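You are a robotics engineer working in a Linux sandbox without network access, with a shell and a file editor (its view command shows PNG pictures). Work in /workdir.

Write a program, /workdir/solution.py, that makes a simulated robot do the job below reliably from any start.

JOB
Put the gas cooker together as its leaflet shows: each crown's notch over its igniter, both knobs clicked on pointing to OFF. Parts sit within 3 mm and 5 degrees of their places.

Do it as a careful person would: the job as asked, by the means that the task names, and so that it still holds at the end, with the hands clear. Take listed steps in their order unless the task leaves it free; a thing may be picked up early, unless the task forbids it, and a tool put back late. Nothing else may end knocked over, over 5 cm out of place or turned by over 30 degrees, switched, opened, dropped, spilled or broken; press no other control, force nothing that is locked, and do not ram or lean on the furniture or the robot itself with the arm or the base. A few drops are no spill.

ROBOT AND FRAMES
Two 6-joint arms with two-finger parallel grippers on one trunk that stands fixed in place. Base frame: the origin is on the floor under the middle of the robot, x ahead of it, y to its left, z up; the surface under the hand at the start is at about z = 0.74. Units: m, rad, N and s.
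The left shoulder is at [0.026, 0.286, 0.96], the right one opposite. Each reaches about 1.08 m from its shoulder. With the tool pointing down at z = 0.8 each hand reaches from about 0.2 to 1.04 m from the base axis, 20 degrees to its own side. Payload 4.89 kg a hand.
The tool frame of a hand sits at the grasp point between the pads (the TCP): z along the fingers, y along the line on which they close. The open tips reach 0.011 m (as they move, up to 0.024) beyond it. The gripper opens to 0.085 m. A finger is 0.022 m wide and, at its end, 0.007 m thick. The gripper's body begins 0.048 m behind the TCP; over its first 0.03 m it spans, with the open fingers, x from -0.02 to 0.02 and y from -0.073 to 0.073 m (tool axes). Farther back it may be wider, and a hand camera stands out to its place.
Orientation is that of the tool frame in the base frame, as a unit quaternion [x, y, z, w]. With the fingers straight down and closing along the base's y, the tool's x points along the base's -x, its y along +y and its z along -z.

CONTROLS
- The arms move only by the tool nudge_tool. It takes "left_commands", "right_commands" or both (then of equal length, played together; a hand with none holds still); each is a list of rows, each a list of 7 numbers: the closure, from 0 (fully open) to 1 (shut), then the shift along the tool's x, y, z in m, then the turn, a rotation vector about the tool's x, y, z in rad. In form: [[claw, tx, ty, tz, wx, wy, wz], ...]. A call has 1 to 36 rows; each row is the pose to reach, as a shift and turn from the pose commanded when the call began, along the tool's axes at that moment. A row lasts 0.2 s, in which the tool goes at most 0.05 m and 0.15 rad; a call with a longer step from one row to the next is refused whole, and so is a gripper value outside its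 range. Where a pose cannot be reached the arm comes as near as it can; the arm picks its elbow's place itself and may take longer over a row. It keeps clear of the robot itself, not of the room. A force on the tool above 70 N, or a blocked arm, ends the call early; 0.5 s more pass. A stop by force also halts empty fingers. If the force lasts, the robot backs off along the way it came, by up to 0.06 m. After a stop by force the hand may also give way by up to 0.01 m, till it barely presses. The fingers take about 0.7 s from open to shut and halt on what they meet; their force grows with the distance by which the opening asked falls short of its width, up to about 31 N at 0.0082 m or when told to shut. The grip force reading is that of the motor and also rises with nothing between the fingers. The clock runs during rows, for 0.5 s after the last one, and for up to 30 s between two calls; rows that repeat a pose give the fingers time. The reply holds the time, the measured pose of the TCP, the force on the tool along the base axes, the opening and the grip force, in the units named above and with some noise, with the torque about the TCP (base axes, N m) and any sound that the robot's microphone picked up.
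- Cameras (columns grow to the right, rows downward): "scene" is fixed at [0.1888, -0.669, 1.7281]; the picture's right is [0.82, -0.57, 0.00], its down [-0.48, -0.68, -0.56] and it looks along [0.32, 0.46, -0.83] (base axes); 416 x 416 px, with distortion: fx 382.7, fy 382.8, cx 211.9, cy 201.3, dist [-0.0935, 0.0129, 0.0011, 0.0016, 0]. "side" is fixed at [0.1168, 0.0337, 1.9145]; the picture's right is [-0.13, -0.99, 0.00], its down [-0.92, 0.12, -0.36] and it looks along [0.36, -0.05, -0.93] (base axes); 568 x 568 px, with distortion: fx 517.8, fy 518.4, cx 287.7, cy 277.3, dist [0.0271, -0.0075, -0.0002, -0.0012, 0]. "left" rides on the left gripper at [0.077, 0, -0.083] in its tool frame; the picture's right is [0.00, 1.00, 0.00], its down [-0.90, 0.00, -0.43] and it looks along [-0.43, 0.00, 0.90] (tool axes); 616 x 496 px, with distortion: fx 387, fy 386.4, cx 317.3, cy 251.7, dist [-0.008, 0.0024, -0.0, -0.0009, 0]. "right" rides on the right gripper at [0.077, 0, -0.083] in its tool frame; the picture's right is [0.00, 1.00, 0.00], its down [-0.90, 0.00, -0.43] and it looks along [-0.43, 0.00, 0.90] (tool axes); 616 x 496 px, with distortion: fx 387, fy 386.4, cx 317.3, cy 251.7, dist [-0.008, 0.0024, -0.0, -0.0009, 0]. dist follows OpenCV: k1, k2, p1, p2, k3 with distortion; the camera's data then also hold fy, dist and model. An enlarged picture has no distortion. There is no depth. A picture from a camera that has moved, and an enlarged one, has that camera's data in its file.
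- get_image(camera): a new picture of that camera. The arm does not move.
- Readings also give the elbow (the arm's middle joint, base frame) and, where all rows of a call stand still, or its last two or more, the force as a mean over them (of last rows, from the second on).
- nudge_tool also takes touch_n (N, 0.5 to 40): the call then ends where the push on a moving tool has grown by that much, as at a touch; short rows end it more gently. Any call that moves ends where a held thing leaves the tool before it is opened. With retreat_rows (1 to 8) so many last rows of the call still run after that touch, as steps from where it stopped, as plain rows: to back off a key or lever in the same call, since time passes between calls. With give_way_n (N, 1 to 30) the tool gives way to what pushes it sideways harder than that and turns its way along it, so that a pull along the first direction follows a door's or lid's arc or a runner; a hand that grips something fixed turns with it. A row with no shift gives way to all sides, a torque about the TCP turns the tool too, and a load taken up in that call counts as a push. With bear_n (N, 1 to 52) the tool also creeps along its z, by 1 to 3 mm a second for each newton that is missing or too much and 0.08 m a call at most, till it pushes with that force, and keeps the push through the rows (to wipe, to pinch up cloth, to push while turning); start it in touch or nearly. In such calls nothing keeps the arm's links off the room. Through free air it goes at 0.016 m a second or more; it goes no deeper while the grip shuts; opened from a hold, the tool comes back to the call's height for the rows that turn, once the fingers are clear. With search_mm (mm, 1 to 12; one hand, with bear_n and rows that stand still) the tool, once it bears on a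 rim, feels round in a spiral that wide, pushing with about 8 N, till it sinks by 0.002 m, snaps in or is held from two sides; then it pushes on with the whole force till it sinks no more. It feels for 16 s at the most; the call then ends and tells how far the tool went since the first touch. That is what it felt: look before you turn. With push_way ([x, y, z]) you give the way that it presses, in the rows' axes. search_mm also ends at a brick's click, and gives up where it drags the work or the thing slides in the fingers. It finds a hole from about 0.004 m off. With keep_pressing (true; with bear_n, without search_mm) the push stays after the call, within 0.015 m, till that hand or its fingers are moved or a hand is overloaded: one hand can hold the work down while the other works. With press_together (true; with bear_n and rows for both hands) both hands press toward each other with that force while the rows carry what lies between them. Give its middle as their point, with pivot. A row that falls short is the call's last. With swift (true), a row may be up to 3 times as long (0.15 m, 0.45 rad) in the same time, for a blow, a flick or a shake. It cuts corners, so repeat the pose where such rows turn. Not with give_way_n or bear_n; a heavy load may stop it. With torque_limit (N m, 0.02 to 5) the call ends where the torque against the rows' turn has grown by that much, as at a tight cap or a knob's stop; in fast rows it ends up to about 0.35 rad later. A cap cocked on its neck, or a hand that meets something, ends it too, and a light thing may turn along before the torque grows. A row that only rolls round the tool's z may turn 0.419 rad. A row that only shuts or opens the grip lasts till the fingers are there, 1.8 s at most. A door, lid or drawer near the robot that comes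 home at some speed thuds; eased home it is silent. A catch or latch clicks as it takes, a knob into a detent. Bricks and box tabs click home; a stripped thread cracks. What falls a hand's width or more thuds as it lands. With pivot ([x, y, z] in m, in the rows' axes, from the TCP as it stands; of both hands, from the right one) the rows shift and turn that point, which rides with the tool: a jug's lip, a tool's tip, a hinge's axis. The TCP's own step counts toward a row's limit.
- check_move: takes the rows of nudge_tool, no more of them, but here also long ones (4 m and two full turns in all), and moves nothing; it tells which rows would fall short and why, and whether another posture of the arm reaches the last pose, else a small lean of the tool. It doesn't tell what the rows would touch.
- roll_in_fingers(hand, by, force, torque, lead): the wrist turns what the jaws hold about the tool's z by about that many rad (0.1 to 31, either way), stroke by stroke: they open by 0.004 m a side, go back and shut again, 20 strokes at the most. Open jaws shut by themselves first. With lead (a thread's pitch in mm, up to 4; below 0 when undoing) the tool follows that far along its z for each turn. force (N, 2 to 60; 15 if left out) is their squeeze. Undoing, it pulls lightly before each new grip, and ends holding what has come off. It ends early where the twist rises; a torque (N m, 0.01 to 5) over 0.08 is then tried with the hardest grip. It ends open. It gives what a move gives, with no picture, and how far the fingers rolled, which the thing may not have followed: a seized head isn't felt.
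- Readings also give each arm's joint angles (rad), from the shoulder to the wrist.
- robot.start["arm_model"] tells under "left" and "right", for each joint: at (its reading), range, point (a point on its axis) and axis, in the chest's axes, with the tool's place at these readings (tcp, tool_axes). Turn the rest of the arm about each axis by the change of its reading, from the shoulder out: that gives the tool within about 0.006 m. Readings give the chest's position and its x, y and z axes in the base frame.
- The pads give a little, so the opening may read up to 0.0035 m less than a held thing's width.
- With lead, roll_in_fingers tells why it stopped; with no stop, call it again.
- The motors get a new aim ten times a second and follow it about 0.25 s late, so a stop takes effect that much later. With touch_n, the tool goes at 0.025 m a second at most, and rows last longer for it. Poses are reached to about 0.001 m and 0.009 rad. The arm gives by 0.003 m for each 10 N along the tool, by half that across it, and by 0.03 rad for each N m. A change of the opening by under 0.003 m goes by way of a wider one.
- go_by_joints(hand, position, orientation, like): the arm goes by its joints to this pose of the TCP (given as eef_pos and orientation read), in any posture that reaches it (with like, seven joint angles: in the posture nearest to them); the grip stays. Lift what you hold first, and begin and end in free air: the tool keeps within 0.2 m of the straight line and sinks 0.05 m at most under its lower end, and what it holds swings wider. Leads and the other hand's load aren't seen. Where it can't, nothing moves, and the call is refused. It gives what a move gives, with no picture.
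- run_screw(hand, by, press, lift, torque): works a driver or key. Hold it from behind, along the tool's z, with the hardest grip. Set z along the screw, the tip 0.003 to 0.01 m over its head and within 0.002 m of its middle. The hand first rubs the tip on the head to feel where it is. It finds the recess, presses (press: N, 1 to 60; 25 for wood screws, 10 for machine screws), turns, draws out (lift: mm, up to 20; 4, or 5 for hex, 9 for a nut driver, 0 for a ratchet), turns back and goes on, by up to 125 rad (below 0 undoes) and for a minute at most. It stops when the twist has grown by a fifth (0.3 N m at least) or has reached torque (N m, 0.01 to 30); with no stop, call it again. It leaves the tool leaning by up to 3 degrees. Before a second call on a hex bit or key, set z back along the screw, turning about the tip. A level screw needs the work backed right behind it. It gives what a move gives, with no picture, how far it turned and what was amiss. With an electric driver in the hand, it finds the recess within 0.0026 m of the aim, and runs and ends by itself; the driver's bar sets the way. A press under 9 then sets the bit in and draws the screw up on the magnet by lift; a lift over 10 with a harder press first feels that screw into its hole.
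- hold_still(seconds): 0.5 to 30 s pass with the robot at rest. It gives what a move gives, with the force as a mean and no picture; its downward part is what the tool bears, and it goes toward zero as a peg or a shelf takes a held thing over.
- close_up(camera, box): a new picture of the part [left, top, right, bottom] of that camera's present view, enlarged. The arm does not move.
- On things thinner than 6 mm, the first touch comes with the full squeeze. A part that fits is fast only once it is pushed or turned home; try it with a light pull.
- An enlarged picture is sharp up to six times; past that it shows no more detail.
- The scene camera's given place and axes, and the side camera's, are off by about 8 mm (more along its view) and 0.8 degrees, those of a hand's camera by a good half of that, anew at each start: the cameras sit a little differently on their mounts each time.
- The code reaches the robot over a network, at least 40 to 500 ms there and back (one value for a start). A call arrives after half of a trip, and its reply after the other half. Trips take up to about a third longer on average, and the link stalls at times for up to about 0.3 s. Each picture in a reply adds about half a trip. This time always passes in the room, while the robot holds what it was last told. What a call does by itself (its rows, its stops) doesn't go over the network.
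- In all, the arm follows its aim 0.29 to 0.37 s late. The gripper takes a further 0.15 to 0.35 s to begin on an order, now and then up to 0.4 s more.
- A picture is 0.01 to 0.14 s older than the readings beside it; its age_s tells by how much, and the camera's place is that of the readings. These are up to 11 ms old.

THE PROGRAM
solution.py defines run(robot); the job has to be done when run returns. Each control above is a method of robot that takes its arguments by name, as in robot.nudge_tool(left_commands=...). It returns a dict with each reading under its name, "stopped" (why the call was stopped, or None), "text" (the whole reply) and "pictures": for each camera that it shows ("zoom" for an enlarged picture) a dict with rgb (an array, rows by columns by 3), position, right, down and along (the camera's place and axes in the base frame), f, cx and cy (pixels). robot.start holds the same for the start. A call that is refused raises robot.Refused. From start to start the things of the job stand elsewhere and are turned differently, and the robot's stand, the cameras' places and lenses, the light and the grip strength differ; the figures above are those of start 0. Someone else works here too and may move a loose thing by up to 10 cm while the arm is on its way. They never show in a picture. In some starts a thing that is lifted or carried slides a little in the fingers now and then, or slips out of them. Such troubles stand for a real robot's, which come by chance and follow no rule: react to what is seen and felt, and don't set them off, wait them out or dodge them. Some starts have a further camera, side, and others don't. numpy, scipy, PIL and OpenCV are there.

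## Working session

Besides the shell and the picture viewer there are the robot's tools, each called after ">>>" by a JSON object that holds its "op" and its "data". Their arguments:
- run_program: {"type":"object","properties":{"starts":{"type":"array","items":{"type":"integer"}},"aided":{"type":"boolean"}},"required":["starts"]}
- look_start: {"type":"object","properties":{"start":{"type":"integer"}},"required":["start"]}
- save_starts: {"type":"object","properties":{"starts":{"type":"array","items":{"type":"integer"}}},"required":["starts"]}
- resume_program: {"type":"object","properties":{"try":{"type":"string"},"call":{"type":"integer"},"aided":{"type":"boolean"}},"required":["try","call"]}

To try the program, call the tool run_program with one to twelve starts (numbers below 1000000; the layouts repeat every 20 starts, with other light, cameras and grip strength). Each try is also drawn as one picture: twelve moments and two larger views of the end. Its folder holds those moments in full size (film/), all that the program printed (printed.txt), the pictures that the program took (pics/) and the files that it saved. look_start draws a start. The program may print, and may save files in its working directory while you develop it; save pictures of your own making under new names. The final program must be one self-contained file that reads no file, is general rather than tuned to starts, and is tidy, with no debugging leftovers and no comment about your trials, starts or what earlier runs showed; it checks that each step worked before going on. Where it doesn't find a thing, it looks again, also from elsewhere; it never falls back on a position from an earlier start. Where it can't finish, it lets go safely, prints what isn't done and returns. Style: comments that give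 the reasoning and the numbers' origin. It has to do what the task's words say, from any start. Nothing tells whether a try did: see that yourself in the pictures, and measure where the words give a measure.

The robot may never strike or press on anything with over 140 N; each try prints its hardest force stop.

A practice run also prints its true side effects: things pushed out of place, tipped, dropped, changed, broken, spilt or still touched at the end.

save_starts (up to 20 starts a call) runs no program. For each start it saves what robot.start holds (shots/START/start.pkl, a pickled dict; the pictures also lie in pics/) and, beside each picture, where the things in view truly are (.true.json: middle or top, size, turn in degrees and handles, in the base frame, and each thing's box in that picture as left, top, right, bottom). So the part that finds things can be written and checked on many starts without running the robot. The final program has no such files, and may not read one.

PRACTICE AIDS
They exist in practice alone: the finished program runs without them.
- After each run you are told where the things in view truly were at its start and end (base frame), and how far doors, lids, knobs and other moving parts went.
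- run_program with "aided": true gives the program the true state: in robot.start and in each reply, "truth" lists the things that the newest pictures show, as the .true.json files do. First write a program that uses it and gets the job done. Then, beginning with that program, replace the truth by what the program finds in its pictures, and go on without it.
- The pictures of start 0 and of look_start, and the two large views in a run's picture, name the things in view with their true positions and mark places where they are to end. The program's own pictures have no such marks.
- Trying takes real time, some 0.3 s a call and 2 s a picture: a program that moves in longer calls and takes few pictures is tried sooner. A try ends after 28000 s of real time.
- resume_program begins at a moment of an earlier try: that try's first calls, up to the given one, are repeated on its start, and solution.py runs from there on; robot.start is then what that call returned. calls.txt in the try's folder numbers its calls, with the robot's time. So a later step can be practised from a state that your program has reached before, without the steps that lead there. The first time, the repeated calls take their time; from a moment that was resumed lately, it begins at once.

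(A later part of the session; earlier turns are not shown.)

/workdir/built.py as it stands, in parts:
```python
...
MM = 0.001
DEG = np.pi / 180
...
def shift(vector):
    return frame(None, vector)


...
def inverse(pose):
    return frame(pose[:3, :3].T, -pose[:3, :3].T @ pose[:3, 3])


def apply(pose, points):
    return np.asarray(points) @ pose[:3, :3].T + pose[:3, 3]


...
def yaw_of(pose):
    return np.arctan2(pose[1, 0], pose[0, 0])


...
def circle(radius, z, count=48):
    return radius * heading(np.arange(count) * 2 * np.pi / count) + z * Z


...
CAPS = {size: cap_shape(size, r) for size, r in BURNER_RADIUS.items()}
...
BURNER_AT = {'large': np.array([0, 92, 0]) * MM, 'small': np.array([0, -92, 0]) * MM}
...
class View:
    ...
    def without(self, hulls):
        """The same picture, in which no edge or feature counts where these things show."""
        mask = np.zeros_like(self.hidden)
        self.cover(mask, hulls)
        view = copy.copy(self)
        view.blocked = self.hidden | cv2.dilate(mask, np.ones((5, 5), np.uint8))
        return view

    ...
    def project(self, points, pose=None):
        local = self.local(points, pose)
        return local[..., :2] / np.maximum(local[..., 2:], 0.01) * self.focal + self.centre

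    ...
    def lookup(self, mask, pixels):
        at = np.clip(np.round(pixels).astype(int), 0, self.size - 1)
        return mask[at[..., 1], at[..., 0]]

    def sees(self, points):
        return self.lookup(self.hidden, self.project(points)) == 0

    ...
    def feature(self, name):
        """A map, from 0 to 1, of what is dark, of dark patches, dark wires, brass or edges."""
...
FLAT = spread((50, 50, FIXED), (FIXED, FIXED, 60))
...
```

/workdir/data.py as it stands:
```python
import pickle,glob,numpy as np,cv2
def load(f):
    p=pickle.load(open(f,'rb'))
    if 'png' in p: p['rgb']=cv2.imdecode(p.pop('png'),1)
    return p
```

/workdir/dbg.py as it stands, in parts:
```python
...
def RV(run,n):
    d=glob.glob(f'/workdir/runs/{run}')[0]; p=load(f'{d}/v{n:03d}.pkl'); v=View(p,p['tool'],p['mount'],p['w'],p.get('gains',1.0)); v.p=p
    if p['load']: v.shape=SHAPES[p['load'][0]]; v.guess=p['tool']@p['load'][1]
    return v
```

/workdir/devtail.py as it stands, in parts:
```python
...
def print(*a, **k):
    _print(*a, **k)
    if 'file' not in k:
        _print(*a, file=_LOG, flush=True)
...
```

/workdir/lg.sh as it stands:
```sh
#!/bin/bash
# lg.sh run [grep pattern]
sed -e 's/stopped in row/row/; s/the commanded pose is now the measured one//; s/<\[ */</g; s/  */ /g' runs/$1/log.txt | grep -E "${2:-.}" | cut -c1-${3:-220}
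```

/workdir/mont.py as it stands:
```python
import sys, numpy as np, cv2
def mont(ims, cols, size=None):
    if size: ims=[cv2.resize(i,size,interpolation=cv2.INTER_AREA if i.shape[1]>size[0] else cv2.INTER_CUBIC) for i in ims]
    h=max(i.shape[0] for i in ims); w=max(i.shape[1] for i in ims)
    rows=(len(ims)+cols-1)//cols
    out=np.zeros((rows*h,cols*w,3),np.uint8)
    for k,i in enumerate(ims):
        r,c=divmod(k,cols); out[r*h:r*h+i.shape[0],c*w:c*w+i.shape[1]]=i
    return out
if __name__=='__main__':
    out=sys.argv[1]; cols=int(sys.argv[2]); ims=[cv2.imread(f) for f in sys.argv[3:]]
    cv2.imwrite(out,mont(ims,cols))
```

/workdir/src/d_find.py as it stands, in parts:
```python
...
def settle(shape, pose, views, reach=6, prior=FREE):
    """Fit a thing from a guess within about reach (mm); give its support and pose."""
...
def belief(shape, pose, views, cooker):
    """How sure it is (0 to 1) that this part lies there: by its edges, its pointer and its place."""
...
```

```bash
cd /workdir; ls runs | tail -12; ./lg.sh 027_start315 'Trouble|Stopped|Not done|in the way|grip ' 220 | awk '!s[substr($0,12,70)]++' | tail -30
```

```text
026_start308
026_start309
026_start310
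026_start311
027_start312
027_start313
027_start314
027_start315
027_start316
027_start317
027_start318
027_start319
 [326 p106] grip knob right 103 True <504.9 -72. 740.5] tilt 0.0 yaw -7.0> <504.9 -72. 782.5] tilt 180.0 yaw 173.0> 
 [330 p108] grip knob right 103 True <505.2 -71.9 739.5] tilt 0.0 yaw -7.2> <505.2 -71.9 781.5] tilt 180.0 yaw 172.8> 
 [334 p110] grip knob right 103 True <505. -71.7 740. ] tilt 0.0 yaw -7.4> <505. -71.7 782. ] tilt 180.0 yaw 172.6> 
 [338 p112] grip knob right 103 True <505.2 -71.8 739.7] tilt 0.0 yaw -7.2> <505.2 -71.8 781.7] tilt 180.0 yaw 172.8> 
 [342 p114] grip knob right 103 True <505. -71.8 740. ] tilt 0.0 yaw -7.8> <505. -71.8 782. ] tilt 180.0 yaw 172.2> 
 [346 p116] grip knob right 103 True <504.8 -71.7 739.6] tilt 0.0 yaw -6.8> <504.8 -71.7 781.6] tilt 180.0 yaw 173.2> 
 [350 p118] grip knob right 103 True <505.3 -71.7 738.9] tilt 0.0 yaw -7.0> <505.3 -71.7 780.9] tilt 180.0 yaw 173.0> 
 [354 p120] grip knob right 103 True <505.2 -72. 739.8] tilt 0.0 yaw -6.6> <505.2 -72. 781.8] tilt 180.0 yaw 173.4> 
 [358 p122] grip knob right 103 True <505. -71.8 740.3] tilt 0.0 yaw -7.4> <505. -71.8 782.3] tilt 180.0 yaw 172.6> 
 [362 p124] grip knob right 103 True <505.2 -71.7 740.6] tilt 0.0 yaw -7.0> <505.2 -71.7 782.6] tilt 180.0 yaw 173.0> 
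 [366 p126] grip knob right 103 True <505.3 -71.7 739.4] tilt 0.0 yaw -7.5> <505.3 -71.7 781.4] tilt 180.0 yaw 172.5> 
 [370 p128] grip knob right 103 True <505.2 -71.7 740.1] tilt 0.0 yaw -7.2> <505.2 -71.7 782.1] tilt 180.0 yaw 172.8> 
 [374 p130] grip knob right 103 True <504.4 -72.3 741.5] tilt 0.0 yaw -6.7> <504.4 -72.3 783.5] tilt 180.0 yaw 173.3> 
 [378 p132] grip knob right 103 True <504.9 -71.7 740.8] tilt 0.0 yaw -7.5> <504.9 -71.7 782.8] tilt 180.0 yaw 172.5> 
 [382 p134] grip knob right 103 True <505.1 -72.1 739.6] tilt 0.0 yaw -6.9> <505.1 -72.1 781.6] tilt 180.0 yaw 173.1> 
 [386 p136] grip knob right 103 True <505.3 -71.6 739. ] tilt 0.0 yaw -7.4> <505.3 -71.6 781. ] tilt 180.0 yaw 172.6> 
 [390 p138] grip knob right 103 True <505. -71.6 739.7] tilt 0.0 yaw -7.7> <505. -71.6 781.7] tilt 180.0 yaw 172.3> 
 [394 p140] grip knob right 103 True <504.8 -71.8 740.7] tilt 0.0 yaw -7.0> <504.8 -71.8 782.7] tilt 180.0 yaw 173.0> 
 [398 p142] grip knob right 103 True <505. -71.7 739.7] tilt 0.0 yaw -7.7> <505. -71.7 781.7] tilt 180.0 yaw 172.3> 
 [402 p144] grip knob right 103 True <505.1 -71.7 739.9] tilt 0.0 yaw -6.7> <505.1 -71.7 781.9] tilt 180.0 yaw 173.3> 
 [406 p146] grip knob right 103 True <505.2 -71.8 740. ] tilt 0.0 yaw -7.5> <505.2 -71.8 782. ] tilt 180.0 yaw 172.5> 
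 [410 p148] grip knob right 103 True <505.2 -71.8 739.6] tilt 0.0 yaw -7.0> <505.2 -71.8 781.6] tilt 180.0 yaw 173.0> 
 [414 p150] grip knob right 103 True <505.2 -71.8 740.3] tilt 0.0 yaw -7.5> <505.2 -71.8 782.3] tilt 180.0 yaw 172.5> 
 [418 p152] grip knob right 103 True <505. -72. 740.7] tilt 0.0 yaw -7.1> <505. -72. 782.7] tilt 180.0 yaw 172.9> 
 [422 p154] grip knob right 103 True <505.1 -71.8 740.2] tilt 0.0 yaw -7.4> <505.1 -71.8 782.2] tilt 180.0 yaw 172.6> 
 [426 p156] grip knob right 103 True <505.2 -71.6 738.8] tilt 0.0 yaw -7.2> <505.2 -71.6 780.8] tilt 180.0 yaw 172.8> 
 [430 p158] grip knob right 103 True <504.8 -71.9 740.3] tilt 0.0 yaw -6.3> <504.8 -71.9 782.3] tilt 180.0 yaw 173.7> 
 [434 p160] grip knob right 103 True <505.1 -71.7 740.6] tilt 0.0 yaw -7.5> <505.1 -71.7 782.6] tilt 180.0 yaw 172.5> 
 [438 p162] grip knob right 103 True <505.2 -71.8 740.5] tilt 0.0 yaw -7.0> <505.2 -71.8 782.5] tilt 180.0 yaw 173.0> 
Not done: knob of the small burner.
```

```bash
cd /workdir; ./lg.sh 027_start313 'Trouble|Stopped|Not done|in the way|survey|made out small cap|check' 200 | tail -50; cat dev_slip.py
```

```text
 [316 p108] survey small cap 0.34@495,67 0.33@536,79 0.31@505,-210 
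 [321 p110] made out small cap 0.413 <532.5 69.3 865.3] tilt 117.4 yaw -163.3> | vs truth [ 2.6 39.3 6.6] tilt 117.4/0 yaw 0.0
 [321 p110] made out small cap 0.415 <532.5 69.3 865.2] tilt 117.4 yaw -143.2> | vs truth [ 2.6 39.2 6.5] tilt 117.4/0 yaw 0.0
 [329 p113] made out small cap 0.363 <524.7 54.1 835.5] tilt 71.9 yaw 0.3> | vs truth [ -5.2 38.7 -17. ] tilt 71.9/0 yaw 0.0
 [350 p123] survey small cap 0.32@522,72 0.32@184,19 0.32@534,-140 
 [354 p125] made out small cap 0.326 <529.9 -139. 830.1] tilt 63.9 yaw -129.1> | vs truth [ 1.9 -154.9 -21.3] tilt 63.9/0 yaw 0.0
 [358 p127] made out small cap 0.241 <512.5 -6.9 828.4] tilt 91.8 yaw 153.8> | vs truth [-20.2 -37. -26.9] tilt 91.8/0 yaw 0.0
 [363 p129] made out small cap 0.351 <528.1 54.4 834.7] tilt 72.4 yaw -10.3> | vs truth [ -0.7 39. -17.9] tilt 72.4/0 yaw 0.0
 [363 p129] made out small cap 0.337 <522.9 73.6 842. ] tilt 110.6 yaw -50.7> | vs truth [ -5.4 43.2 -15.8] tilt 110.6/0 yaw 0.0
 [367 p131] made out small cap 0.132 <220.7 26.3 763.2] tilt 57.7 yaw 56.5> | vs truth [-314.8 1.2 -87.5] tilt 57.7/0 yaw 0.0
 [367 p131] made out small cap 0.183 <195.5 20.7 768.9] tilt 44.9 yaw 178.4> | vs truth [-339.1 -3.2 -80.4] tilt 44.9/0 yaw 0.0
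Trouble: the small cap is no longer where it was seen.
 [375 p134] made out small cap 0.266 <538.7 64.9 809.9] tilt 0.0 yaw -0.0> | vs truth [ 9.7 41.9 -37.1] tilt 0.0/0 yaw 0.0
 [375 p134] made out small cap 0.256 <517.5 56. 832.1] tilt 90.8 yaw 31.7> | vs truth [-13.9 40.6 -23. ] tilt 90.8/0 yaw 0.0
 [396 p144] survey small cap 0.36@555,-2 0.35@497,-194 0.34@487,58 
 [402 p147] made out small cap 0.336 <526.8 -8.8 832.8] tilt 75.1 yaw 166.3> | vs truth [ -2.4 -39.5 -20.1] tilt 75.1/0 yaw 0.0
 [409 p150] made out small cap 0.324 <533.3 -138.6 832.8] tilt 70.0 yaw -0.1> | vs truth [ 6.3 -154.4 -19.5] tilt 70.0/0 yaw 0.0
 [409 p150] made out small cap 0.326 <533.3 -138.6 833.6] tilt 69.7 yaw -24.5> | vs truth [ 6.3 -154.4 -18.6] tilt 69.7/0 yaw 0.0
 [413 p152] made out small cap 0.369 <529.1 52.6 856.4] tilt 71.4 yaw -41.0> | vs truth [ 0.4 37.1 3.9] tilt 71.4/0 yaw 0.0
 [426 p158] survey small cap 0.39@694,242 0.35@498,64 0.33@537,79 
 [433 p161] made out small cap 0.326 <588.8 138.6 769.6] tilt 102.5 yaw 48.1> | vs truth [ 59.6 107.8 -87.2] tilt 102.5/0 yaw 0.0
 [437 p163] made out small cap 0.409 <529.3 50.7 855.4] tilt 62.3 yaw 168.7> | vs truth [ 1.2 34.8 4.1] tilt 62.3/0 yaw 0.0
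 [441 p165] made out small cap 0.363 <524.9 74.7 843.1] tilt 108.3 yaw -167.6> | vs truth [ -3.7 44.1 -14.4] tilt 108.3/0 yaw 0.0
Trouble: the small cap is no longer where it was seen.
 [449 p168] made out small cap 0.259 <532.3 66.8 808.4] tilt 0.0 yaw 0.0> | vs truth [ 3.3 43.8 -38.6] tilt 0.0/0 yaw 0.0
 [470 p178] survey small cap 0.32@527,70 0.31@184,19 0.31@535,-141 
 [476 p181] made out small cap 0.322 <528.9 -8.1 832.9] tilt 72.3 yaw 178.3> | vs truth [ -0.1 -38.7 -19.7] tilt 72.3/0 yaw 0.0
 [478 p182] made out small cap 0.335 <544.3 -123.4 836.9] tilt 116.7 yaw -60.4> | vs truth [ 12.5 -152.9 -21.7] tilt 116.7/0 yaw 0.0
 [478 p182] made out small cap 0.332 <545.5 -124. 836.4] tilt 116.9 yaw -178.9> | vs truth [ 13.5 -153.4 -22.2] tilt 116.9/0 yaw 0.0
 [483 p184] made out small cap 0.33 <523.7 54.4 836.8] tilt 72.2 yaw -37.5> | vs truth [ -6.6 38.9 -15.8] tilt 72.2/0 yaw 0.0
 [487 p186] made out small cap 0.143 <217.9 30.2 771.2] tilt 113.7 yaw 98.0> | vs truth [-318.3 6.4 -87. ] tilt 113.7/0 yaw 0.0
 [487 p186] made out small cap 0.13 <158.6 14.4 748.2] tilt 0.0 yaw 0.0> | vs truth [-370.4 -8.6 -98.8] tilt 0.0/0 yaw 0.0
 [508 p196] survey small cap 0.36@494,63 0.34@496,-194 0.34@558,-4 
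 [514 p199] made out small cap 0.306 <523.9 -9.1 836.9] tilt 75.8 yaw 65.2> | vs truth [ -6.3 -39.7 -16.1] tilt 75.8/0 yaw 0.0
 [519 p201] made out small cap 0.438 <532.3 66.7 865.6] tilt 122.1 yaw 173.6> | vs truth [ 1.7 37.2 6.3] tilt 122.1/0 yaw 0.0
 [519 p201] made out small cap 0.427 <531.8 68.7 865.5] tilt 118.4 yaw -4.9> | vs truth [ 1.9 38.8 6.7] tilt 118.4/0 yaw 0.0
 [525 p204] made out small cap 0.277 <536.3 -139.6 834.4] tilt 70.1 yaw 156.1> | vs truth [ 10.3 -155.7 -17.9] tilt 70.1/0 yaw 0.0
 [525 p204] made out small cap 0.289 <533.2 -140.9 835.4] tilt 173.7 yaw -0.0> | vs truth [ 3.4 -163.5 -27.5] tilt 173.7/0 yaw 0.0
Trouble: the small cap is no longer where it was seen.
 [533 p207] made out small cap 0.275 <536. 65.9 803.9] tilt 0.0 yaw 0.0> | vs truth [ 7. 42.9 -43.1] tilt 0.0/0 yaw 0.0
 [533 p207] made out small cap 0.276 <518.4 56. 830.6] tilt 90.9 yaw -152.1> | vs truth [-12.9 40.7 -24.5] tilt 90.9/0 yaw 0.0
 [533 p207] made out small cap 0.273 <518.2 56.1 830.9] tilt 91.0 yaw 5.3> | vs truth [-13. 40.7 -24.2] tilt 91.0/0 yaw 0.0
 [546 p213] survey small cap 0.36@499,70 0.33@535,79 0.31@542,-122 
 [551 p215] made out small cap 0.331 <519.1 72.8 841.5] tilt 110.2 yaw 148.1> | vs truth [ -8.7 42.4 -16.2] tilt 110.2/0 yaw 0.0
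 [556 p217] made out small cap 0.289 <535.9 -139.3 833.1] tilt 69.6 yaw 166.5> | vs truth [ 9.6 -155.4 -19.1] tilt 69.6/0 yaw 0.0
 [560 p219] made out small cap 0.218 <534.8 -8.9 831.6] tilt 79.1 yaw -171.2> | vs truth [ 7.5 -39.6 -21.8] tilt 79.1/0 yaw 0.0
 [565 p221] made out small cap 0.471 <530.3 53. 860.8] tilt 65.1 yaw -137.5> | vs truth [ 2.6 37.1 9.2] tilt 65.1/0 yaw 0.0
Trouble: the small cap is no longer where it was seen.
Stopped: too many surveys (development limit).
Not done: small cap, grid of the large burner, grid of the small burner, knob of the large burner, knob of the small burner.


# ---- stress: let go in mid-carry, at the height and speed of a real slip ----
_RATE = {'pan': 0.4, 'crown': 0.5, 'cap': 0.55, 'grid': 0.35, 'knob': 0.6}
_S = {'rng': None, 'armed': False, 'count': 0}
_play1 = Hand.play
def _slip_play(self, poses, **options):
    if not (_S['armed'] and self.load and len(poses) > 5 and not options):
        return _play1(self, poses, **options)
    _S['armed'] = False
    k = int(_S['rng'].integers(1, len(poses) - 1))
    start = self.pose; back = inverse(start)
    wide = float(np.clip(1 - (self.opening + 0.02) / FULL_OPENING, 0, 1))
    poses = poses[:k + 4]
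    rows = [[float(v) for v in (self.closure if i < k else wide, *(back @ p)[:3, 3], *rotation_vector((back @ p)[:3, :3]))] for i, p in enumerate(poses)]
    _D['calls'] += 1
    self.readings.update(self.robot.nudge_tool(**{self.name + '_commands': rows}))
    (shape, held), self.load = self.load, None
    first, last = (apply(tool @ held, shape.middle) for tool in (start, self.pose))
    print('DROP', shape.name, k, len(poses), _fmt(self.pose @ held), file=_LOG)
    self.closure = max(wide, 0.01)
    raise Dropped(shape, last + (first - last) * min(0.06 / (norm(first - last) + 1e-9), 1))
Hand.play = _slip_play
_travel1 = Bench.travel
def _slip_travel(self, hand, target):
    if _S['rng'] is None:
        _S['rng'] = np.random.default_rng(int(hand.robot.start['pictures']['left']['rgb'].sum()) % 2 ** 31)
    _S['armed'] = bool(hand.load) and _S['count'] < 9 and _S['rng'].random() < _RATE[hand.load[0].kind] * (1 if over_cooker(self.cooker, target[:3, 3]) else 0.3)
    _S['count'] += _S['armed']
    try:
        _travel1(self, hand, target)
    finally:
        _S['armed'] = False
Bench.travel = _slip_travel
_find1 = Bench.find
def _slip_find(self, shape, lead, near):
    if self.surveys > 9:
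        raise Missing('too many surveys (development limit)')
    return _find1(self, shape, lead, near)
Bench.find = _slip_find
```

```bash
cd /workdir; cat t23.py; ./lg.sh 027_start315 'DROP|made out knob|Trouble' 200 | head -24; python3 t23.py 027_start315 "[105,106]"; cp v/p1.png v/k315.png; ./lg.sh 027_start313 'DROP|Trouble' 200 | head -20
```

```text
from dbg import *
run=sys.argv[1]; ims=[]
for n in eval(sys.argv[2]):
    v=RV(run,n); im=np.clip(v.rgb[:,:,::-1].astype(float)*1.3,0,255).astype(np.uint8).copy() if hasattr(v,'rgb') else None
    im=cv2.resize(im,(400,322)); cv2.putText(im,str(n),(5,20),0,.6,(0,0,255),2); ims.append(im)
while len(ims)%4: ims.append(ims[0]*0)
cv2.imwrite('v/p1.png',np.vstack([np.hstack(ims[i:i+4]) for i in range(0,len(ims),4)]))
DROP small crown 18 22 <459. 48. 859.1] tilt 0.5 yaw 85.1>
Trouble: the small crown slipped out of the fingers.
DROP large cap 15 19 <640.4 38.4 851.3] tilt 0.4 yaw 14.6>
Trouble: the large cap slipped out of the fingers.
DROP grid 9 13 <654.4 -57.2 867.1] tilt 0.2 yaw 12.4>
Trouble: the grid slipped out of the fingers.
 [252 p79] made out knob 0.845 <693.4 286.3 748.4] tilt 0.0 yaw -138.4> | vs truth [-0.6 0.3 0.1] tilt 0.0/0 yaw -0.4
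 [274 p86] made out knob 0.817 <511.4 -111.8 741.4] tilt 0.0 yaw 8.7> | vs truth [-0.6 0.2 1.1] tilt 0.0/0 yaw 0.7
DROP knob 1 5 <503.5 -72.5 837.8] tilt 0.4 yaw -5.8>
Trouble: the knob slipped out of the fingers.
 [286 p89] made out knob 0.812 <513.9 -109.3 740. ] tilt 0.0 yaw 8.2> | vs truth [-0.1 -0.3 -0.2] tilt 0.0/0 yaw 1.2
DROP knob 4 8 <495.3 -24. 868.6] tilt 1.1 yaw -23.5>
Trouble: the knob slipped out of the fingers.
 [298 p92] made out knob 0.818 <505. -71.9 740.2] tilt 0.0 yaw -7.2> | vs truth [ 0. 0.1 -0. ] tilt 0.0/0 yaw 0.8
Trouble: the fingers cannot get at the knob.
 [302 p94] made out knob 0.811 <505.1 -71.9 740.1] tilt 0.0 yaw -7.0> | vs truth [ 0.1 0.1 -0.2] tilt 0.0/0 yaw 1.0
Trouble: the fingers cannot get at the knob.
 [306 p96] made out knob 0.801 <505.2 -71.9 739.6] tilt 0.0 yaw -6.9> | vs truth [ 0.2 0.1 -0.7] tilt 0.0/0 yaw 1.1
Trouble: the fingers cannot get at the knob.
 [310 p98] made out knob 0.801 <505.2 -71.8 740.8] tilt 0.0 yaw -7.1> | vs truth [0.2 0.2 0.5] tilt 0.0/0 yaw 0.9
Trouble: the fingers cannot get at the knob.
 [314 p100] made out knob 0.806 <505.2 -71.8 739.5] tilt 0.0 yaw -6.9> | vs truth [ 0.2 0.2 -0.7] tilt 0.0/0 yaw 1.1
Trouble: the fingers cannot get at the knob.
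 [318 p102] made out knob 0.795 <505.2 -71.8 739.3] tilt 0.0 yaw -7.4> | vs truth [ 0.2 0.2 -0.9] tilt 0.0/0 yaw 0.6
DROP large drip pan 24 27 <527. 22. 843.3] tilt 0.4 yaw 60.1>
Trouble: the large drip pan slipped out of the fingers.
Trouble: the fingers did not get down to the large drip pan.
DROP small drip pan 2 6 <443.4 255.3 821.8] tilt 1.2 yaw -11.3>
Trouble: the small drip pan slipped out of the fingers.
Trouble: the small drip pan is no longer where it was seen.
DROP small drip pan 17 21 <470.1 105.2 858.6] tilt 0.8 yaw -11.6>
Trouble: the small drip pan slipped out of the fingers.
DROP small cap 11 15 <531.4 18.7 869.7] tilt 0.3 yaw 19.6>
Trouble: the small cap slipped out of the fingers.
Trouble: the fingers did not close on the small cap as expected.
Trouble: the small cap is no longer where it was seen.
Trouble: the small cap is no longer where it was seen.
Trouble: the small cap is no longer where it was seen.
Trouble: the small cap is no longer where it was seen.
```

View /workdir/v/k315.png

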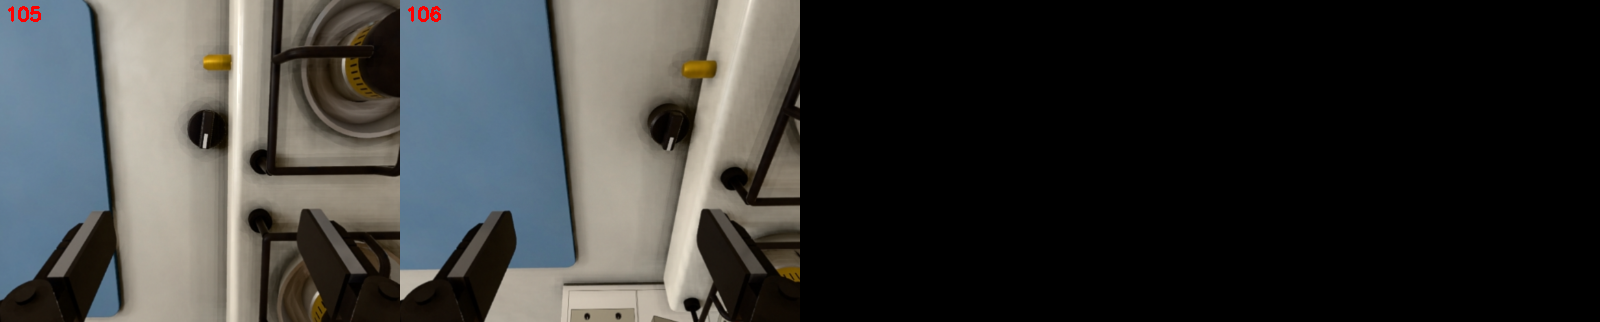

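```bash
cd /workdir; cat dbg.py | head -50; ls runs | wc -l; du -sh runs; df -h . | tail -1
```

```text
import glob,pickle,numpy as np,cv2,time,sys
from mont import mont
from data import load
import os
_src=''.join(open(f).read() for f in sorted(glob.glob('/workdir/src/*.py')))
_src+='\ndef note(*a,**k): pass\n'
if open('/workdir/built.py').read()!=_src: open('/workdir/built.py','w').write(_src)
from built import *
np.set_printoptions(precision=4,suppress=True,linewidth=170)
CAMT=frame(np.array([[0,1,0],[-.9026,0,-.4305],[-.4305,0,.9026]]).T,[0.077,0,-0.083]); CAMT[:3,:3]=Rotation.from_matrix(CAMT[:3,:3]).as_matrix()
def old_view(p,mount,w):
    ax=np.column_stack([p[k] for k in('right','down','along')])
    return View(p,frame(Rotation.from_matrix(ax).as_matrix(),p['position'])@inverse(CAMERA_ON_TOOL),mount,w)
def mnt(he): return shift(he[:3])@turn(he[3:])
def draw(view,items,zoom=1,crop=None,gain=1.0,mask=False):
    im=np.clip(255*(view.rgb/255)**(1/gain),0,255).astype(np.uint8)[:,:,::-1].copy()
    if mask: im[view.hidden>0]=im[view.hidden>0]//2+np.uint8([60,0,60])
    o=np.zeros(2)
    if crop is not None:
        c=view.project(crop[0]); h=int(crop[1]*view.scale(crop[0])); o=np.round(c-h).astype(int)
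        im=cv2.warpAffine(im,np.float32([[1,0,-o[0]],[0,1,-o[1]]]),(2*h,2*h)); zoom=crop[2]/(2*h)
    im=cv2.resize(im,None,fx=zoom,fy=zoom,interpolation=cv2.INTER_CUBIC)
    for shape,pose in items:
        for cue,P,n in contours(shape,pose,view)[0]:
            for q in (view.project(P)-o+.5)*zoom-.5: cv2.circle(im,tuple(np.round(q*4).astype(int)),3,(0,0,255),-1,cv2.LINE_AA,2)
        if shape.kind in('crown','knob'):
            a=(view.project(apply(pose,[[0,0,shape.height],[shape.width/2,0,shape.height]]))-o+.5)*zoom-.5
            cv2.line(im,tuple(a[0].astype(int)),tuple(a[1].astype(int)),(0,255,0),1)
    return im
SHAPES={s.name:s for s in [*PANS.values(),*CROWNS.values(),*CAPS.values(),GRID,KNOB]}
def RV(run,n):
    d=glob.glob(f'/workdir/runs/{run}')[0]; p=load(f'{d}/v{n:03d}.pkl'); v=View(p,p['tool'],p['mount'],p['w'],p.get('gains',1.0)); v.p=p
    if p['load']: v.shape=SHAPES[p['load'][0]]; v.guess=p['tool']@p['load'][1]
    return v
114
8.7G	runs
/dev/vda        252G   11G   71G  13% /
```

```bash
cd /workdir; cat > t36.py <<'EOF'
from dbg import *
# where does the brass inlet lie in the cooker's frame?  Intersect brass masks from several views on a plane behind the cooker
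ims=[]
for run in sorted(glob.glob('runs/02[3-6]_start*'))[:40]:
    name=os.path.basename(run)
    files=sorted(glob.glob(run+'/v*.pkl'))
    vs=[RV(name,n) for n in range(10,min(len(files),40))]
    vs=[v for v in vs if v.p['cooker'] is not None and not v.p['load']]
    xs=np.arange(92,124,2.);ys=np.arange(-188,188,2.);zs=np.arange(-60,-8,2.)
    P=np.array(np.meshgrid(xs,ys,zs,indexing='ij')).reshape(3,-1).T*MM
    tot=np.zeros(len(P));cnt=np.zeros(len(P))
    for v in vs:
        ck=v.p['cooker']; e=apply(inverse(ck),v.eye)
        W=apply(ck,P)
        # visible past the plate's edge
        t=(0-P[:,2])/(e[2]-P[:,2]); xe=P[:,0]+t*(e[0]-P[:,0])
        ok=v.sees(W)&(xe>0.092)
        tot+=ok*v.lookup(v.feature('brass'),v.project(W)); cnt+=ok
    sc=tot/np.maximum(cnt,3)
    good=P[sc>0.85]/MM
    print(name,len(vs),'yaw %.0f'%(yaw_of(vs[-1].p['cooker'])/DEG), len(good), (good.min(0),good.max(0)) if len(good) else '', flush=True)
EOF
timeout 550 python3 t36.py
```

```text
023_start200 26 yaw 0 169 (array([ 100., -106.,  -36.]), array([112., -96., -16.]))
023_start201 26 yaw -0 40 (array([ 100., -106.,  -36.]), array([112., -98., -18.]))
023_start202 26 yaw 95 568 (array([  92., -122.,  -46.]), array([112., -92., -16.]))
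023_start203 25 yaw 0 182 (array([  98., -106.,  -38.]), array([112., -96., -18.]))
023_start204 25 yaw 0 174 (array([  98., -104.,  -38.]), array([112., -96., -20.]))
023_start205 25 yaw 0 153 (array([ 100., -106.,  -36.]), array([112., -96., -18.]))
023_start206 25 yaw 0 133 (array([ 100., -106.,  -38.]), array([112., -96., -16.]))
023_start207 25 yaw -84 366 (array([  92., -106.,  -40.]), array([112., -94., -18.]))
024_start208 27 yaw 0 146 (array([ 100., -106.,  -38.]), array([112., -96., -16.]))
024_start209 28 yaw -1 96 (array([ 100., -104.,  -36.]), array([112., -96., -16.]))
024_start210 26 yaw -0 185 (array([  98., -106.,  -36.]), array([112., -94., -16.]))
024_start211 25 yaw 0 95 (array([ 100., -106.,  -36.]), array([112., -98., -16.]))
024_start212 25 yaw 0 145 (array([ 100., -104.,  -38.]), array([112., -96., -16.]))
024_start213 26 yaw 0 176 (array([  98., -106.,  -36.]), array([112., -96., -18.]))
024_start214 25 yaw -0 193 (array([  98., -104.,  -38.]), array([112., -96., -18.]))
024_start215 25 yaw -90 548 (array([  92., -106.,  -44.]), array([112., -94., -10.]))
024_start216 25 yaw 98 1010 (array([  92., -110.,  -60.]), array([112., -94., -10.]))
024_start217 26 yaw 0 118 (array([ 100., -106.,  -36.]), array([112., -96., -16.]))
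024_start218 26 yaw -0 154 (array([  98., -106.,  -36.]), array([112., -94., -16.]))
024_start219 25 yaw 0 175 (array([  98., -104.,  -36.]), array([112., -96., -18.]))
025_start220 26 yaw -0 181 (array([  98., -104.,  -36.]), array([112., -94., -10.]))
025_start222 27 yaw 95 187 (array([ 100., -106.,  -38.]), array([114., -92., -14.]))
025_start225 25 yaw -0 161 (array([  98., -104.,  -38.]), array([112., -96., -12.]))
025_start227 30 yaw -84 506 (array([  92., -106.,  -48.]), array([112., -94., -14.]))
025_start229 27 yaw 0 163 (array([  98., -106.,  -38.]), array([112., -94., -18.]))
025_start231 27 yaw 0 96 (array([ 100., -106.,  -36.]), array([112., -96., -18.]))
025_start234 25 yaw -0 159 (array([  98., -104.,  -36.]), array([112., -96., -16.]))
025_start236 28 yaw 98 594 (array([  92., -120.,  -46.]), array([112., -94., -10.]))
026_start300 25 yaw 0 156 (array([  98., -106.,  -36.]), array([112., -96., -18.]))
026_start301 26 yaw -0 105 (array([ 100., -106.,  -38.]), array([112., -96., -18.]))
026_start302 25 yaw 95 426 (array([  92., -134.,  -48.]), array([112., -92., -14.]))
026_start303 25 yaw 0 69 (array([ 100., -106.,  -36.]), array([112., -96., -16.]))
026_start304 27 yaw -0 161 (array([ 100., -106.,  -38.]), array([112., -96., -20.]))
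026_start305 25 yaw 0 132 (array([  98., -106.,  -36.]), array([112., -96., -18.]))
026_start306 26 yaw 0 195 (array([  98., -106.,  -38.]), array([112., -96., -16.]))
026_start307 25 yaw -84 341 (array([  92., -104.,  -40.]), array([112., -94., -18.]))
026_start308 25 yaw -0 197 (array([  98., -104.,  -36.]), array([112., -94., -16.]))
026_start309 26 yaw -0 164 (array([  98., -104.,  -36.]), array([112., -96., -16.]))
026_start310 25 yaw 0 92 (array([ 102., -104.,  -36.]), array([112., -96., -16.]))
026_start311 25 yaw 0 474 (array([  94., -114.,  -60.]), array([112., -92., -10.]))
```

```bash
cd /workdir; ./lg.sh 027_start313 '' 200 | awk '/DROP small cap/{f=1} f' | head -30; cat t10.py
```

```text
DROP small cap 11 15 <531.4 18.7 869.7] tilt 0.3 yaw 19.6>
Trouble: the small cap slipped out of the fingers.
 [248 p79] made out small cap 0.386 <531.5 59. 871. ] tilt 173.8 yaw -9.6> | vs truth [ 0.1 23.6 8.1] tilt 173.8/0 yaw 0.0
 [253 p81] made out small cap 0.276 <508.9 -208.5 837. ] tilt 94.2 yaw -20.1> | vs truth [ -20.1 -237.1 -18.5] tilt 94.2/0 yaw 0.0
 [253 p81] mark small cap 0 None 
 [253 p81] made out small cap 0.278 <544.2 -178.7 825.2] tilt 76.5 yaw -159.9> | vs truth [ 16.8 -221. -27.9] tilt 76.5/0 yaw 0.0
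 [253 p81] mark small cap 0 None 
 [275 p91] survey small cap 0.34@501,-192 0.34@499,63 0.32@273,221 
 [281 p94] made out small cap 0.324 <530.5 -8.1 831.5] tilt 73.3 yaw 148.2> | vs truth [ -0.9 -51.7 -21.2] tilt 73.3/0 yaw 0.0
 [281 p94] mark small cap 0 None 
 [286 p96] made out small cap 0.335 <537.5 63.3 853.7] tilt 116.9 yaw -66.5> | vs truth [ 2.4 20.8 -4.9] tilt 116.9/0 yaw 0.0
 [286 p96] mark small cap 0 None 
 [292 p99] made out small cap 0.148 <194.5 156.8 773.1] tilt 60.6 yaw 49.2> | vs truth [-337.1 127.7 -78. ] tilt 60.6/0 yaw 0.0
 [292 p99] mark small cap 0 None 
 [292 p99] made out small cap 0.145 <217.4 145.3 761.1] tilt 45.2 yaw -35.5> | vs truth [-319.8 107.1 -88.3] tilt 45.2/0 yaw 0.0
 [292 p99] mark small cap 0.166 <188.5 125.9 746.1] tilt 0.0 yaw 0.0> 
 [292 p99] made out small cap 0.147 <216.8 148.6 770.9] tilt 47.3 yaw 107.4> | vs truth [-320.2 109.6 -78.7] tilt 47.3/0 yaw 0.0
 [292 p99] mark small cap 0 None 
 [292 p99] grip small cap left 1.23 False <531.5 59. 871. ] tilt 173.8 yaw -9.6> <533. 68.5 871.7] tilt 139.9 yaw 77.4> 
 [294 p100] closer small cap 0.234 0.21 <531.5 58.9 870.9] tilt 173.5 yaw -9.5> 
 [296 p100] down [-0.1 0.1 -0.1] 0.256 None [1.0, 0.2, 0.5] 
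 [297 p100] gripped 0.0003 0.047 [-0.2 0.1 -0.2] 
Trouble: the fingers did not close on the small cap as expected.
 [303 p102] made out small cap 0.259 <520.3 56.6 830.5] tilt 90.9 yaw -155.1> | vs truth [-10.5 41.4 -24.6] tilt 90.9/0 yaw 0.0
 [303 p102] mark small cap 0 None 
 [303 p102] made out small cap 0.274 <517.4 55.4 828.8] tilt 93.0 yaw -166.7> | vs truth [-14.3 39.9 -26.6] tilt 93.0/0 yaw 0.0
 [303 p102] mark small cap 0 None 
 [316 p108] survey small cap 0.34@495,67 0.33@536,79 0.31@505,-210 
 [321 p110] made out small cap 0.413 <532.5 69.3 865.3] tilt 117.4 yaw -163.3> | vs truth [ 2.6 39.3 6.6] tilt 117.4/0 yaw 0.0
 [321 p110] made out small cap 0.415 <532.5 69.3 865.2] tilt 117.4 yaw -143.2> | vs truth [ 2.6 39.2 6.5] tilt 117.4/0 yaw 0.0
from dbg import *
run=sys.argv[1]; name=sys.argv[2]; pt=np.array(eval(sys.argv[3])); half=float(sys.argv[4])
ims=[]
for n in eval(sys.argv[5]):
    v=RV(run,n)
    if not v.sees(pt): continue
    ts=[t for t in (v.p['truth'] or []) if name in t['name'] and norm(t['centre']-pt)<0.05]
    print(n,[{k:t[k] for k in t if k not in('box','name')} for t in ts][:1])
    im=draw(v,[],gain=1.6,crop=(pt,half,300)); cv2.putText(im,str(n),(5,20),0,.6,(0,0,255),2); ims.append(cv2.resize(im,(300,300)))
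    if len(ims)==12: break
while len(ims)%4: ims.append(ims[0]*0)
cv2.imwrite('v/p1.png',np.vstack([np.hstack(ims[i:i+4]) for i in range(0,len(ims),4)]))
```

```bash
cd /workdir; python3 t10.py 027_start313 "small cooker ring cap" "[0.531,0.045,0.85]" 0.06 "[76,77,78,79,92,93,95,96,100,101,102,109,110]" | cut -c1-200
```

```text
76 []
78 [{'centre': [0.532, 0.036, 0.855], 'size': [0.047, 0.047, 0.016], 'yaw': 108.0, 'tilt': 0, 'foot_top_z': [0.847, 0.863]}]
79 [{'centre': [0.532, 0.036, 0.855], 'size': [0.047, 0.047, 0.016], 'yaw': 108.0, 'tilt': 0, 'foot_top_z': [0.847, 0.863]}]
93 [{'centre': [0.532, 0.036, 0.855], 'size': [0.047, 0.047, 0.016], 'yaw': 108.0, 'tilt': 0, 'foot_top_z': [0.847, 0.863]}]
95 [{'centre': [0.532, 0.036, 0.855], 'size': [0.047, 0.047, 0.016], 'yaw': 108.0, 'tilt': 0, 'foot_top_z': [0.847, 0.863]}]
96 [{'centre': [0.532, 0.036, 0.855], 'size': [0.047, 0.047, 0.016], 'yaw': 108.0, 'tilt': 0, 'foot_top_z': [0.847, 0.863]}]
100 [{'centre': [0.532, 0.036, 0.855], 'size': [0.047, 0.047, 0.016], 'yaw': 108.0, 'tilt': 0, 'foot_top_z': [0.847, 0.863]}]
101 [{'centre': [0.529, 0.023, 0.855], 'size': [0.047, 0.047, 0.016], 'yaw': 137.0, 'tilt': 0, 'foot_top_z': [0.847, 0.863]}]
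102 [{'centre': [0.529, 0.023, 0.855], 'size': [0.047, 0.047, 0.016], 'yaw': 137.0, 'tilt': 0, 'foot_top_z': [0.847, 0.863]}]
109 [{'centre': [0.529, 0.023, 0.855], 'size': [0.047, 0.047, 0.016], 'yaw': 137.0, 'tilt': 0, 'foot_top_z': [0.847, 0.863]}]
110 [{'centre': [0.529, 0.023, 0.855], 'size': [0.047, 0.047, 0.016], 'yaw': 137.0, 'tilt': 0, 'foot_top_z': [0.847, 0.863]}]
```

View /workdir/v/p1.png

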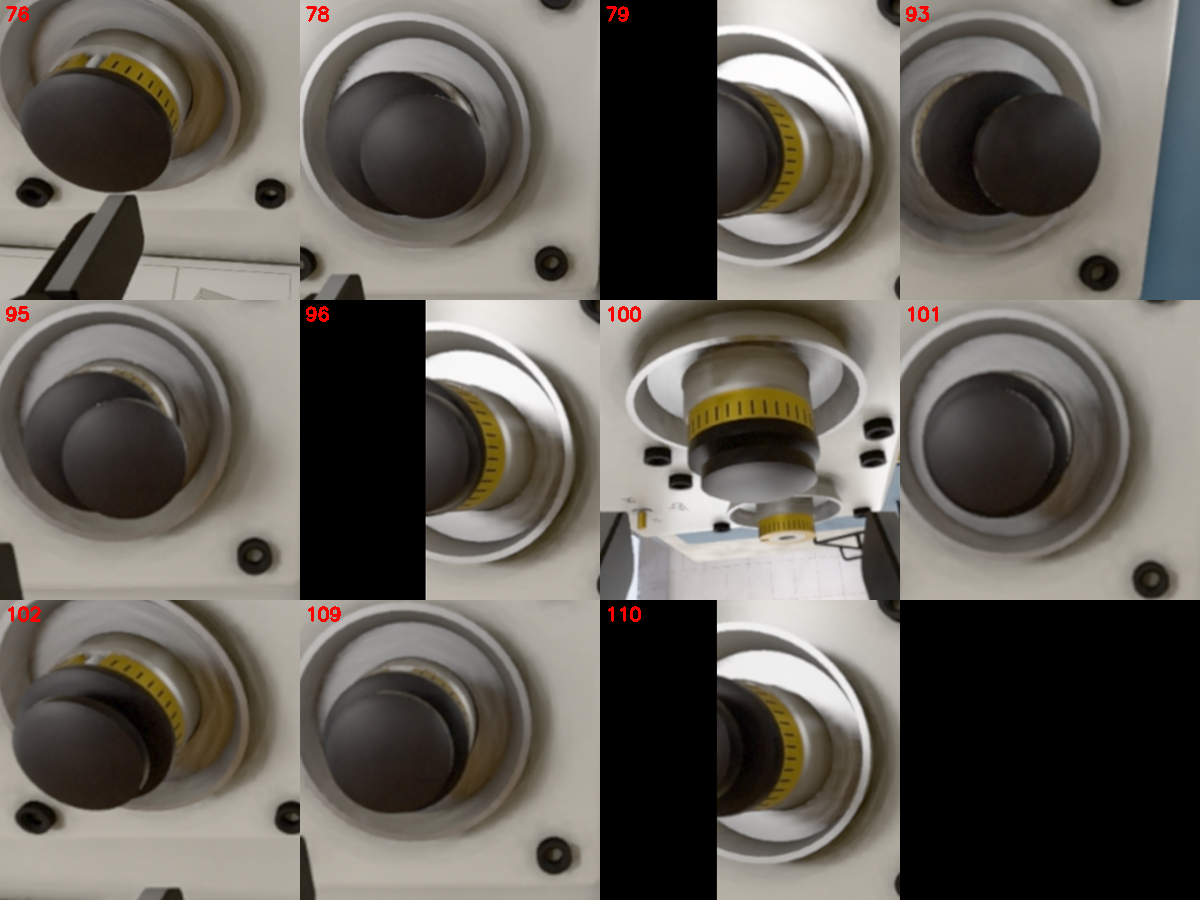

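```bash
cd /workdir; cat > t37.py <<'EOF'
from dbg import *
def perched(shape, under, upose, views, prior):
    tr=[settle(shape, upose@shift(Z*under.height+off), views, 6, prior) for off in [np.zeros(3),*circle(0.011,0,6)]]
    return max(tr,key=lambda t:t[0])
def test(run,ns,tag):
    vs=[RV(run,n) for n in ns]; ck=vs[0].p['cooker']
    up=ck@shift(BURNER_AT['large']+Z*29*MM)
    out=[]
    for name,views in (('plain',vs),('masked',[v.without([apply(up,h) for h in CAPS['large'].hulls]) for v in vs])):
        m,p=perched(CAPS['small'],CAPS['large'],up,views,FLAT)
        out.append('%s m %.2f b %.2f %s'%(name,m,belief(CAPS['small'],p,views,ck),(p[:2,3]*1000).round(1)))
    print(tag,run,ns,' | '.join(out),flush=True)
for ns in ([78,79],[95,96],[101,102],[109,110],[78],[101],[102]): test('027_start313',ns,'POS')
import re
for run in sorted(glob.glob('runs/026_start*')):
    L=[l for l in open(run+'/log.txt') if 'check large cap' in l]
    n=int(re.search(r' p(\d+)\]',L[0]).group(1)); test(os.path.basename(run),[n],'NEG')
EOF
timeout 550 python3 t37.py
```

```text
POS 027_start313 [78, 79] plain m 0.43 b 0.43 [532.8  36.6] | masked m 0.91 b 0.61 [532.8  36.6]
POS 027_start313 [95, 96] plain m 0.53 b 0.53 [532.6  36.4] | masked m 0.87 b 0.58 [532.6  36.3]
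POS 027_start313 [101, 102] plain m 0.44 b 0.44 [529.1  22.8] | masked m 0.97 b 0.65 [529.1  22.8]
POS 027_start313 [109, 110] plain m 0.37 b 0.37 [529.7  22.8] | masked m 0.39 b 0.26 [528.6  13.6]
POS 027_start313 [78] plain m 0.55 b 0.49 [532.8  36.6] | masked m 0.91 b 0.61 [532.8  36.6]
POS 027_start313 [101] plain m 0.35 b 0.31 [532.5  22.7] | masked m 0.39 b 0.27 [531.8   8.1]
POS 027_start313 [102] plain m 0.63 b 0.56 [529.1  22.8] | masked m 0.97 b 0.65 [529.1  22.8]
NEG 026_start300 [40] plain m 0.26 b 0.23 [525.1  19.6] | masked m 0.33 b 0.23 [533.6  14.6]
NEG 026_start301 [43] plain m 0.24 b 0.22 [574.9 121.5] | masked m 0.33 b 0.22 [583.9 116.2]
NEG 026_start302 [40] plain m 0.26 b 0.24 [557.7 -23.4] | masked m 0.59 b 0.38 [543.5 -22.3]
NEG 026_start303 [40] plain m 0.26 b 0.24 [674.1  68.6] | masked m 0.31 b 0.21 [685.3  69.2]
NEG 026_start304 [48] plain m 0.26 b 0.23 [624.7  19.7] | masked m 0.34 b 0.23 [633.4  14.3]
NEG 026_start305 [40] plain m 0.27 b 0.24 [626.5  70.7] | masked m 0.29 b 0.20 [633.1  62.3]
NEG 026_start306 [43] plain m 0.27 b 0.25 [575.2  20.7] | masked m 0.35 b 0.24 [566.6  12.6]
NEG 026_start307 [40] plain m 0.25 b 0.22 [599.6  57.8] | masked m 0.35 b 0.24 [607.6  63.1]
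NEG 026_start308 [41] plain m 0.27 b 0.24 [623.7  19.4] | masked m 0.34 b 0.23 [634.1  14.4]
NEG 026_start309 [43] plain m 0.28 b 0.25 [624.6 120.4] | masked m 0.40 b 0.22 [620.6 126.4]
NEG 026_start310 [40] plain m 0.27 b 0.24 [526.2  20.5] | masked m 0.36 b 0.25 [531.6  12.4]
NEG 026_start311 [40] plain m 0.28 b 0.25 [526.5  22.9] | masked m 0.37 b 0.25 [534.5  18.2]
```

```bash
cd /workdir; ./lg.sh 027_start316 'DROP|Trouble|cooker left' 160 | head -8;  ./lg.sh 027_start318 'DROP|Trouble|cooker left' 160 | head -24; grep -h "slipped\|call .*left the tool" runs/02[3-6]_start*/log.txt | grep call | sed 's/.*call //' | awk '{print}' | cut -c1-260 | head -30
```

```text
 [24 p9] cooker left <553.4 -44.4 800.2] tilt 0.0 yaw 98.2> [ 5. -0.5 14.9] 
DROP large crown 3 7 <441.6 -200.9 841.6] tilt 0.0 yaw -104.0>
Trouble: the large crown slipped out of the fingers.
Trouble: the large crown slipped out of the fingers.
DROP large crown 4 8 <467. -184.3 851.6] tilt 0.6 yaw -66.9>
Trouble: the large crown slipped out of the fingers.
 [24 p9] cooker left <628. 29.7 802.3] tilt 0.0 yaw -0.1> [-2.6 0.1 3.7] 
Trouble: the large drip pan slipped out of the fingers.
DROP small drip pan 17 21 <596.5 46.9 872.6] tilt 2.8 yaw -124.3>
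Trouble: the small drip pan slipped out of the fingers.
DROP small drip pan 5 9 <616.6 -24.2 875.9] tilt 5.1 yaw 147.4>
Trouble: the small drip pan slipped out of the fingers.
DROP small cap 8 12 <657.4 38.2 863.4] tilt 0.1 yaw -42.4>
Trouble: the small cap slipped out of the fingers.
DROP small cap 14 18 <627.8 -62. 851.3] tilt 0.1 yaw -29.8>
Trouble: the small cap slipped out of the fingers.
DROP knob 17 21 <504.3 -61.7 830.7] tilt 0.4 yaw -0.3>
Trouble: the knob slipped out of the fingers.
Trouble: the fingers cannot get at the knob.
Trouble: the fingers cannot get at the knob.
left stopped in row 8 (left hand): the held thing left the tool; the commanded pose is now the measured one {} <[405.3 119.8 846.2] tilt 159.6 yaw 150.1> [-0.1, -1.1, 0.0] 
left stopped in row 9 (left hand): the held thing left the tool; the commanded pose is now the measured one {} <[545.6 314.5 843.8] tilt 179.3 yaw 131.2> [0.1, 0.3, -1.1] 
right stopped in row 11 (right hand): the held thing left the tool; the commanded pose is now the measured one {} <[ 628.7 -142.7  896.1] tilt 179.4 yaw -155.9> [-0.1, -0.5, 0.1] 
left stopped in row 8 (left hand): the held thing left the tool; the commanded pose is now the measured one {} <[624.6 102.6 846. ] tilt 179.5 yaw 105.7> [0.5, 0.2, -0.2] 
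right stopped in row 8 (right hand): the held thing left the tool; the commanded pose is now the measured one {} <[ 598.9 -172.4  854.8] tilt 180.0 yaw -169.4> [0.1, -1.2, 0.2] 
left stopped in row 8 (left hand): the held thing left the tool; the commanded pose is now the measured one {} <[510.5 200.5 846.1] tilt 160.2 yaw 165.3> [0.5, -1.3, -0.6] 
left stopped in row 8 (left hand): the held thing left the tool; the commanded pose is now the measured one {} <[511.2 274.8 856.9] tilt 160.0 yaw -159.7> [-1.5, 1.2, -0.8] 
right stopped in row 11 (right hand): the held thing left the tool; the commanded pose is now the measured one {} <[ 538.1 -143.5  876.4] tilt 179.8 yaw -165.7> [-0.2, -1.4, -0.6] 
left stopped in row 4 (left hand): the held thing left the tool; the commanded pose is now the measured one {} <[628.5 340.2 840.5] tilt 179.7 yaw 169.9> [0.2, -0.4, -0.3] 
right stopped in row 16 (right hand): the held thing left the tool; the commanded pose is now the measured one {} <[ 575.  -257.6  854.4] tilt 179.4 yaw -154.1> [-0.1, -1.2, 0.1] 
right stopped in row 7 (right hand): the held thing left the tool; the commanded pose is now the measured one {} <[ 494.8 -255.8  847.6] tilt 179.6 yaw -177.4> [-0.8, -0.5, 0.2] 
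left stopped in row 9 (left hand): the held thing left the tool; the commanded pose is now the measured one {} <[660.  180.4 879.4] tilt 178.9 yaw 128.8> [0.6, 1.7, -0.6] 
left stopped in row 9 (left hand): the held thing left the tool; the commanded pose is now the measured one {} <[663.5 155.3 900.1] tilt 178.2 yaw -176.3> [1.4, 1.5, -1.4] 
left stopped in row 8 (left hand): the held thing left the tool; the commanded pose is now the measured one {} <[697.5 165.8 872.3] tilt 179.9 yaw -169.3> [0.7, 0.6, -1.1] 
right stopped in row 7 (right hand): the held thing left the tool; the commanded pose is now the measured one {} <[ 754.7 -249.3  879.6] tilt 177.9 yaw 176.7> [-0.6, -0.1, -1.4] 
left stopped in row 8 (left hand): the held thing left the tool; the commanded pose is now the measured one {} <[664.1 169.9 885. ] tilt 179.9 yaw 179.5> [0.7, 0.2, 0.3] 
right stopped in row 11 (right hand): the held thing left the tool; the commanded pose is now the measured one {} <[ 646.  -155.3  866. ] tilt 179.3 yaw 133.3> [1.2, -1.7, -3.0] 
right stopped in row 9 (right hand): the held thing left the tool; the commanded pose is now the measured one {} <[ 606.4 -192.3  859.6] tilt 179.7 yaw -171.6> [0.6, -1.1, -1.0] 
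left stopped in row 8 (left hand): the held thing left the tool; the commanded pose is now the measured one {} <[536.4 198.2 852.4] tilt 179.7 yaw 176.6> [0.1, 0.9, 0.1] 
right stopped in row 7 (right hand): the held thing left the tool; the commanded pose is now the measured one {} <[ 586.  -436.7  863.2] tilt 151.2 yaw -97.1> [-0.2, -1.5, 0.6] 
left stopped in row 13 (left hand): the held thing left the tool; the commanded pose is now the measured one {} <[551.6 258.6 868.1] tilt 179.6 yaw 121.9> [-0.3, 0.5, -0.5] 
right stopped in row 10 (right hand): the held thing left the tool; the commanded pose is now the measured one {} <[ 617.1 -193.2  879.2] tilt 178.8 yaw -144.1> [0.1, -0.3, 1.0] 
right stopped in row 9 (right hand): the held thing left the tool; the commanded pose is now the measured one {} <[ 604.8 -180.4  884.1] tilt 178.1 yaw -130.1> [0.1, -1.9, -1.3] 
left stopped in row 11 (left hand): the held thing left the tool; the commanded pose is now the measured one {} <[534.4 111.1 877.3] tilt 159.5 yaw 158.2> [-0.5, 0.9, -0.5] 
right stopped in row 15 (right hand): the held thing left the tool; the commanded pose is now the measured one {} <[ 674.1 -236.4  932.6] tilt 179.1 yaw -157.4> [-0.5, -0.4, -0.3] 
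right stopped in row 9 (right hand): the held thing left the tool; the commanded pose is now the measured one {} <[ 609.1 -188.7  908.4] tilt 177.7 yaw -126.3> [-0.5, -0.5, -0.8] 
right stopped in row 9 (right hand): the held thing left the tool; the commanded pose is now the measured one {} <[ 616.1 -137.6  921.2] tilt 179.6 yaw -132.6> [-0.1, -1.0, -0.3] 
left stopped in row 11 (left hand): the held thing left the tool; the commanded pose is now the measured one {} <[528.8 305.9 906.4] tilt 178.1 yaw 129.4> [0.3, 0.9, 0.9] 
```

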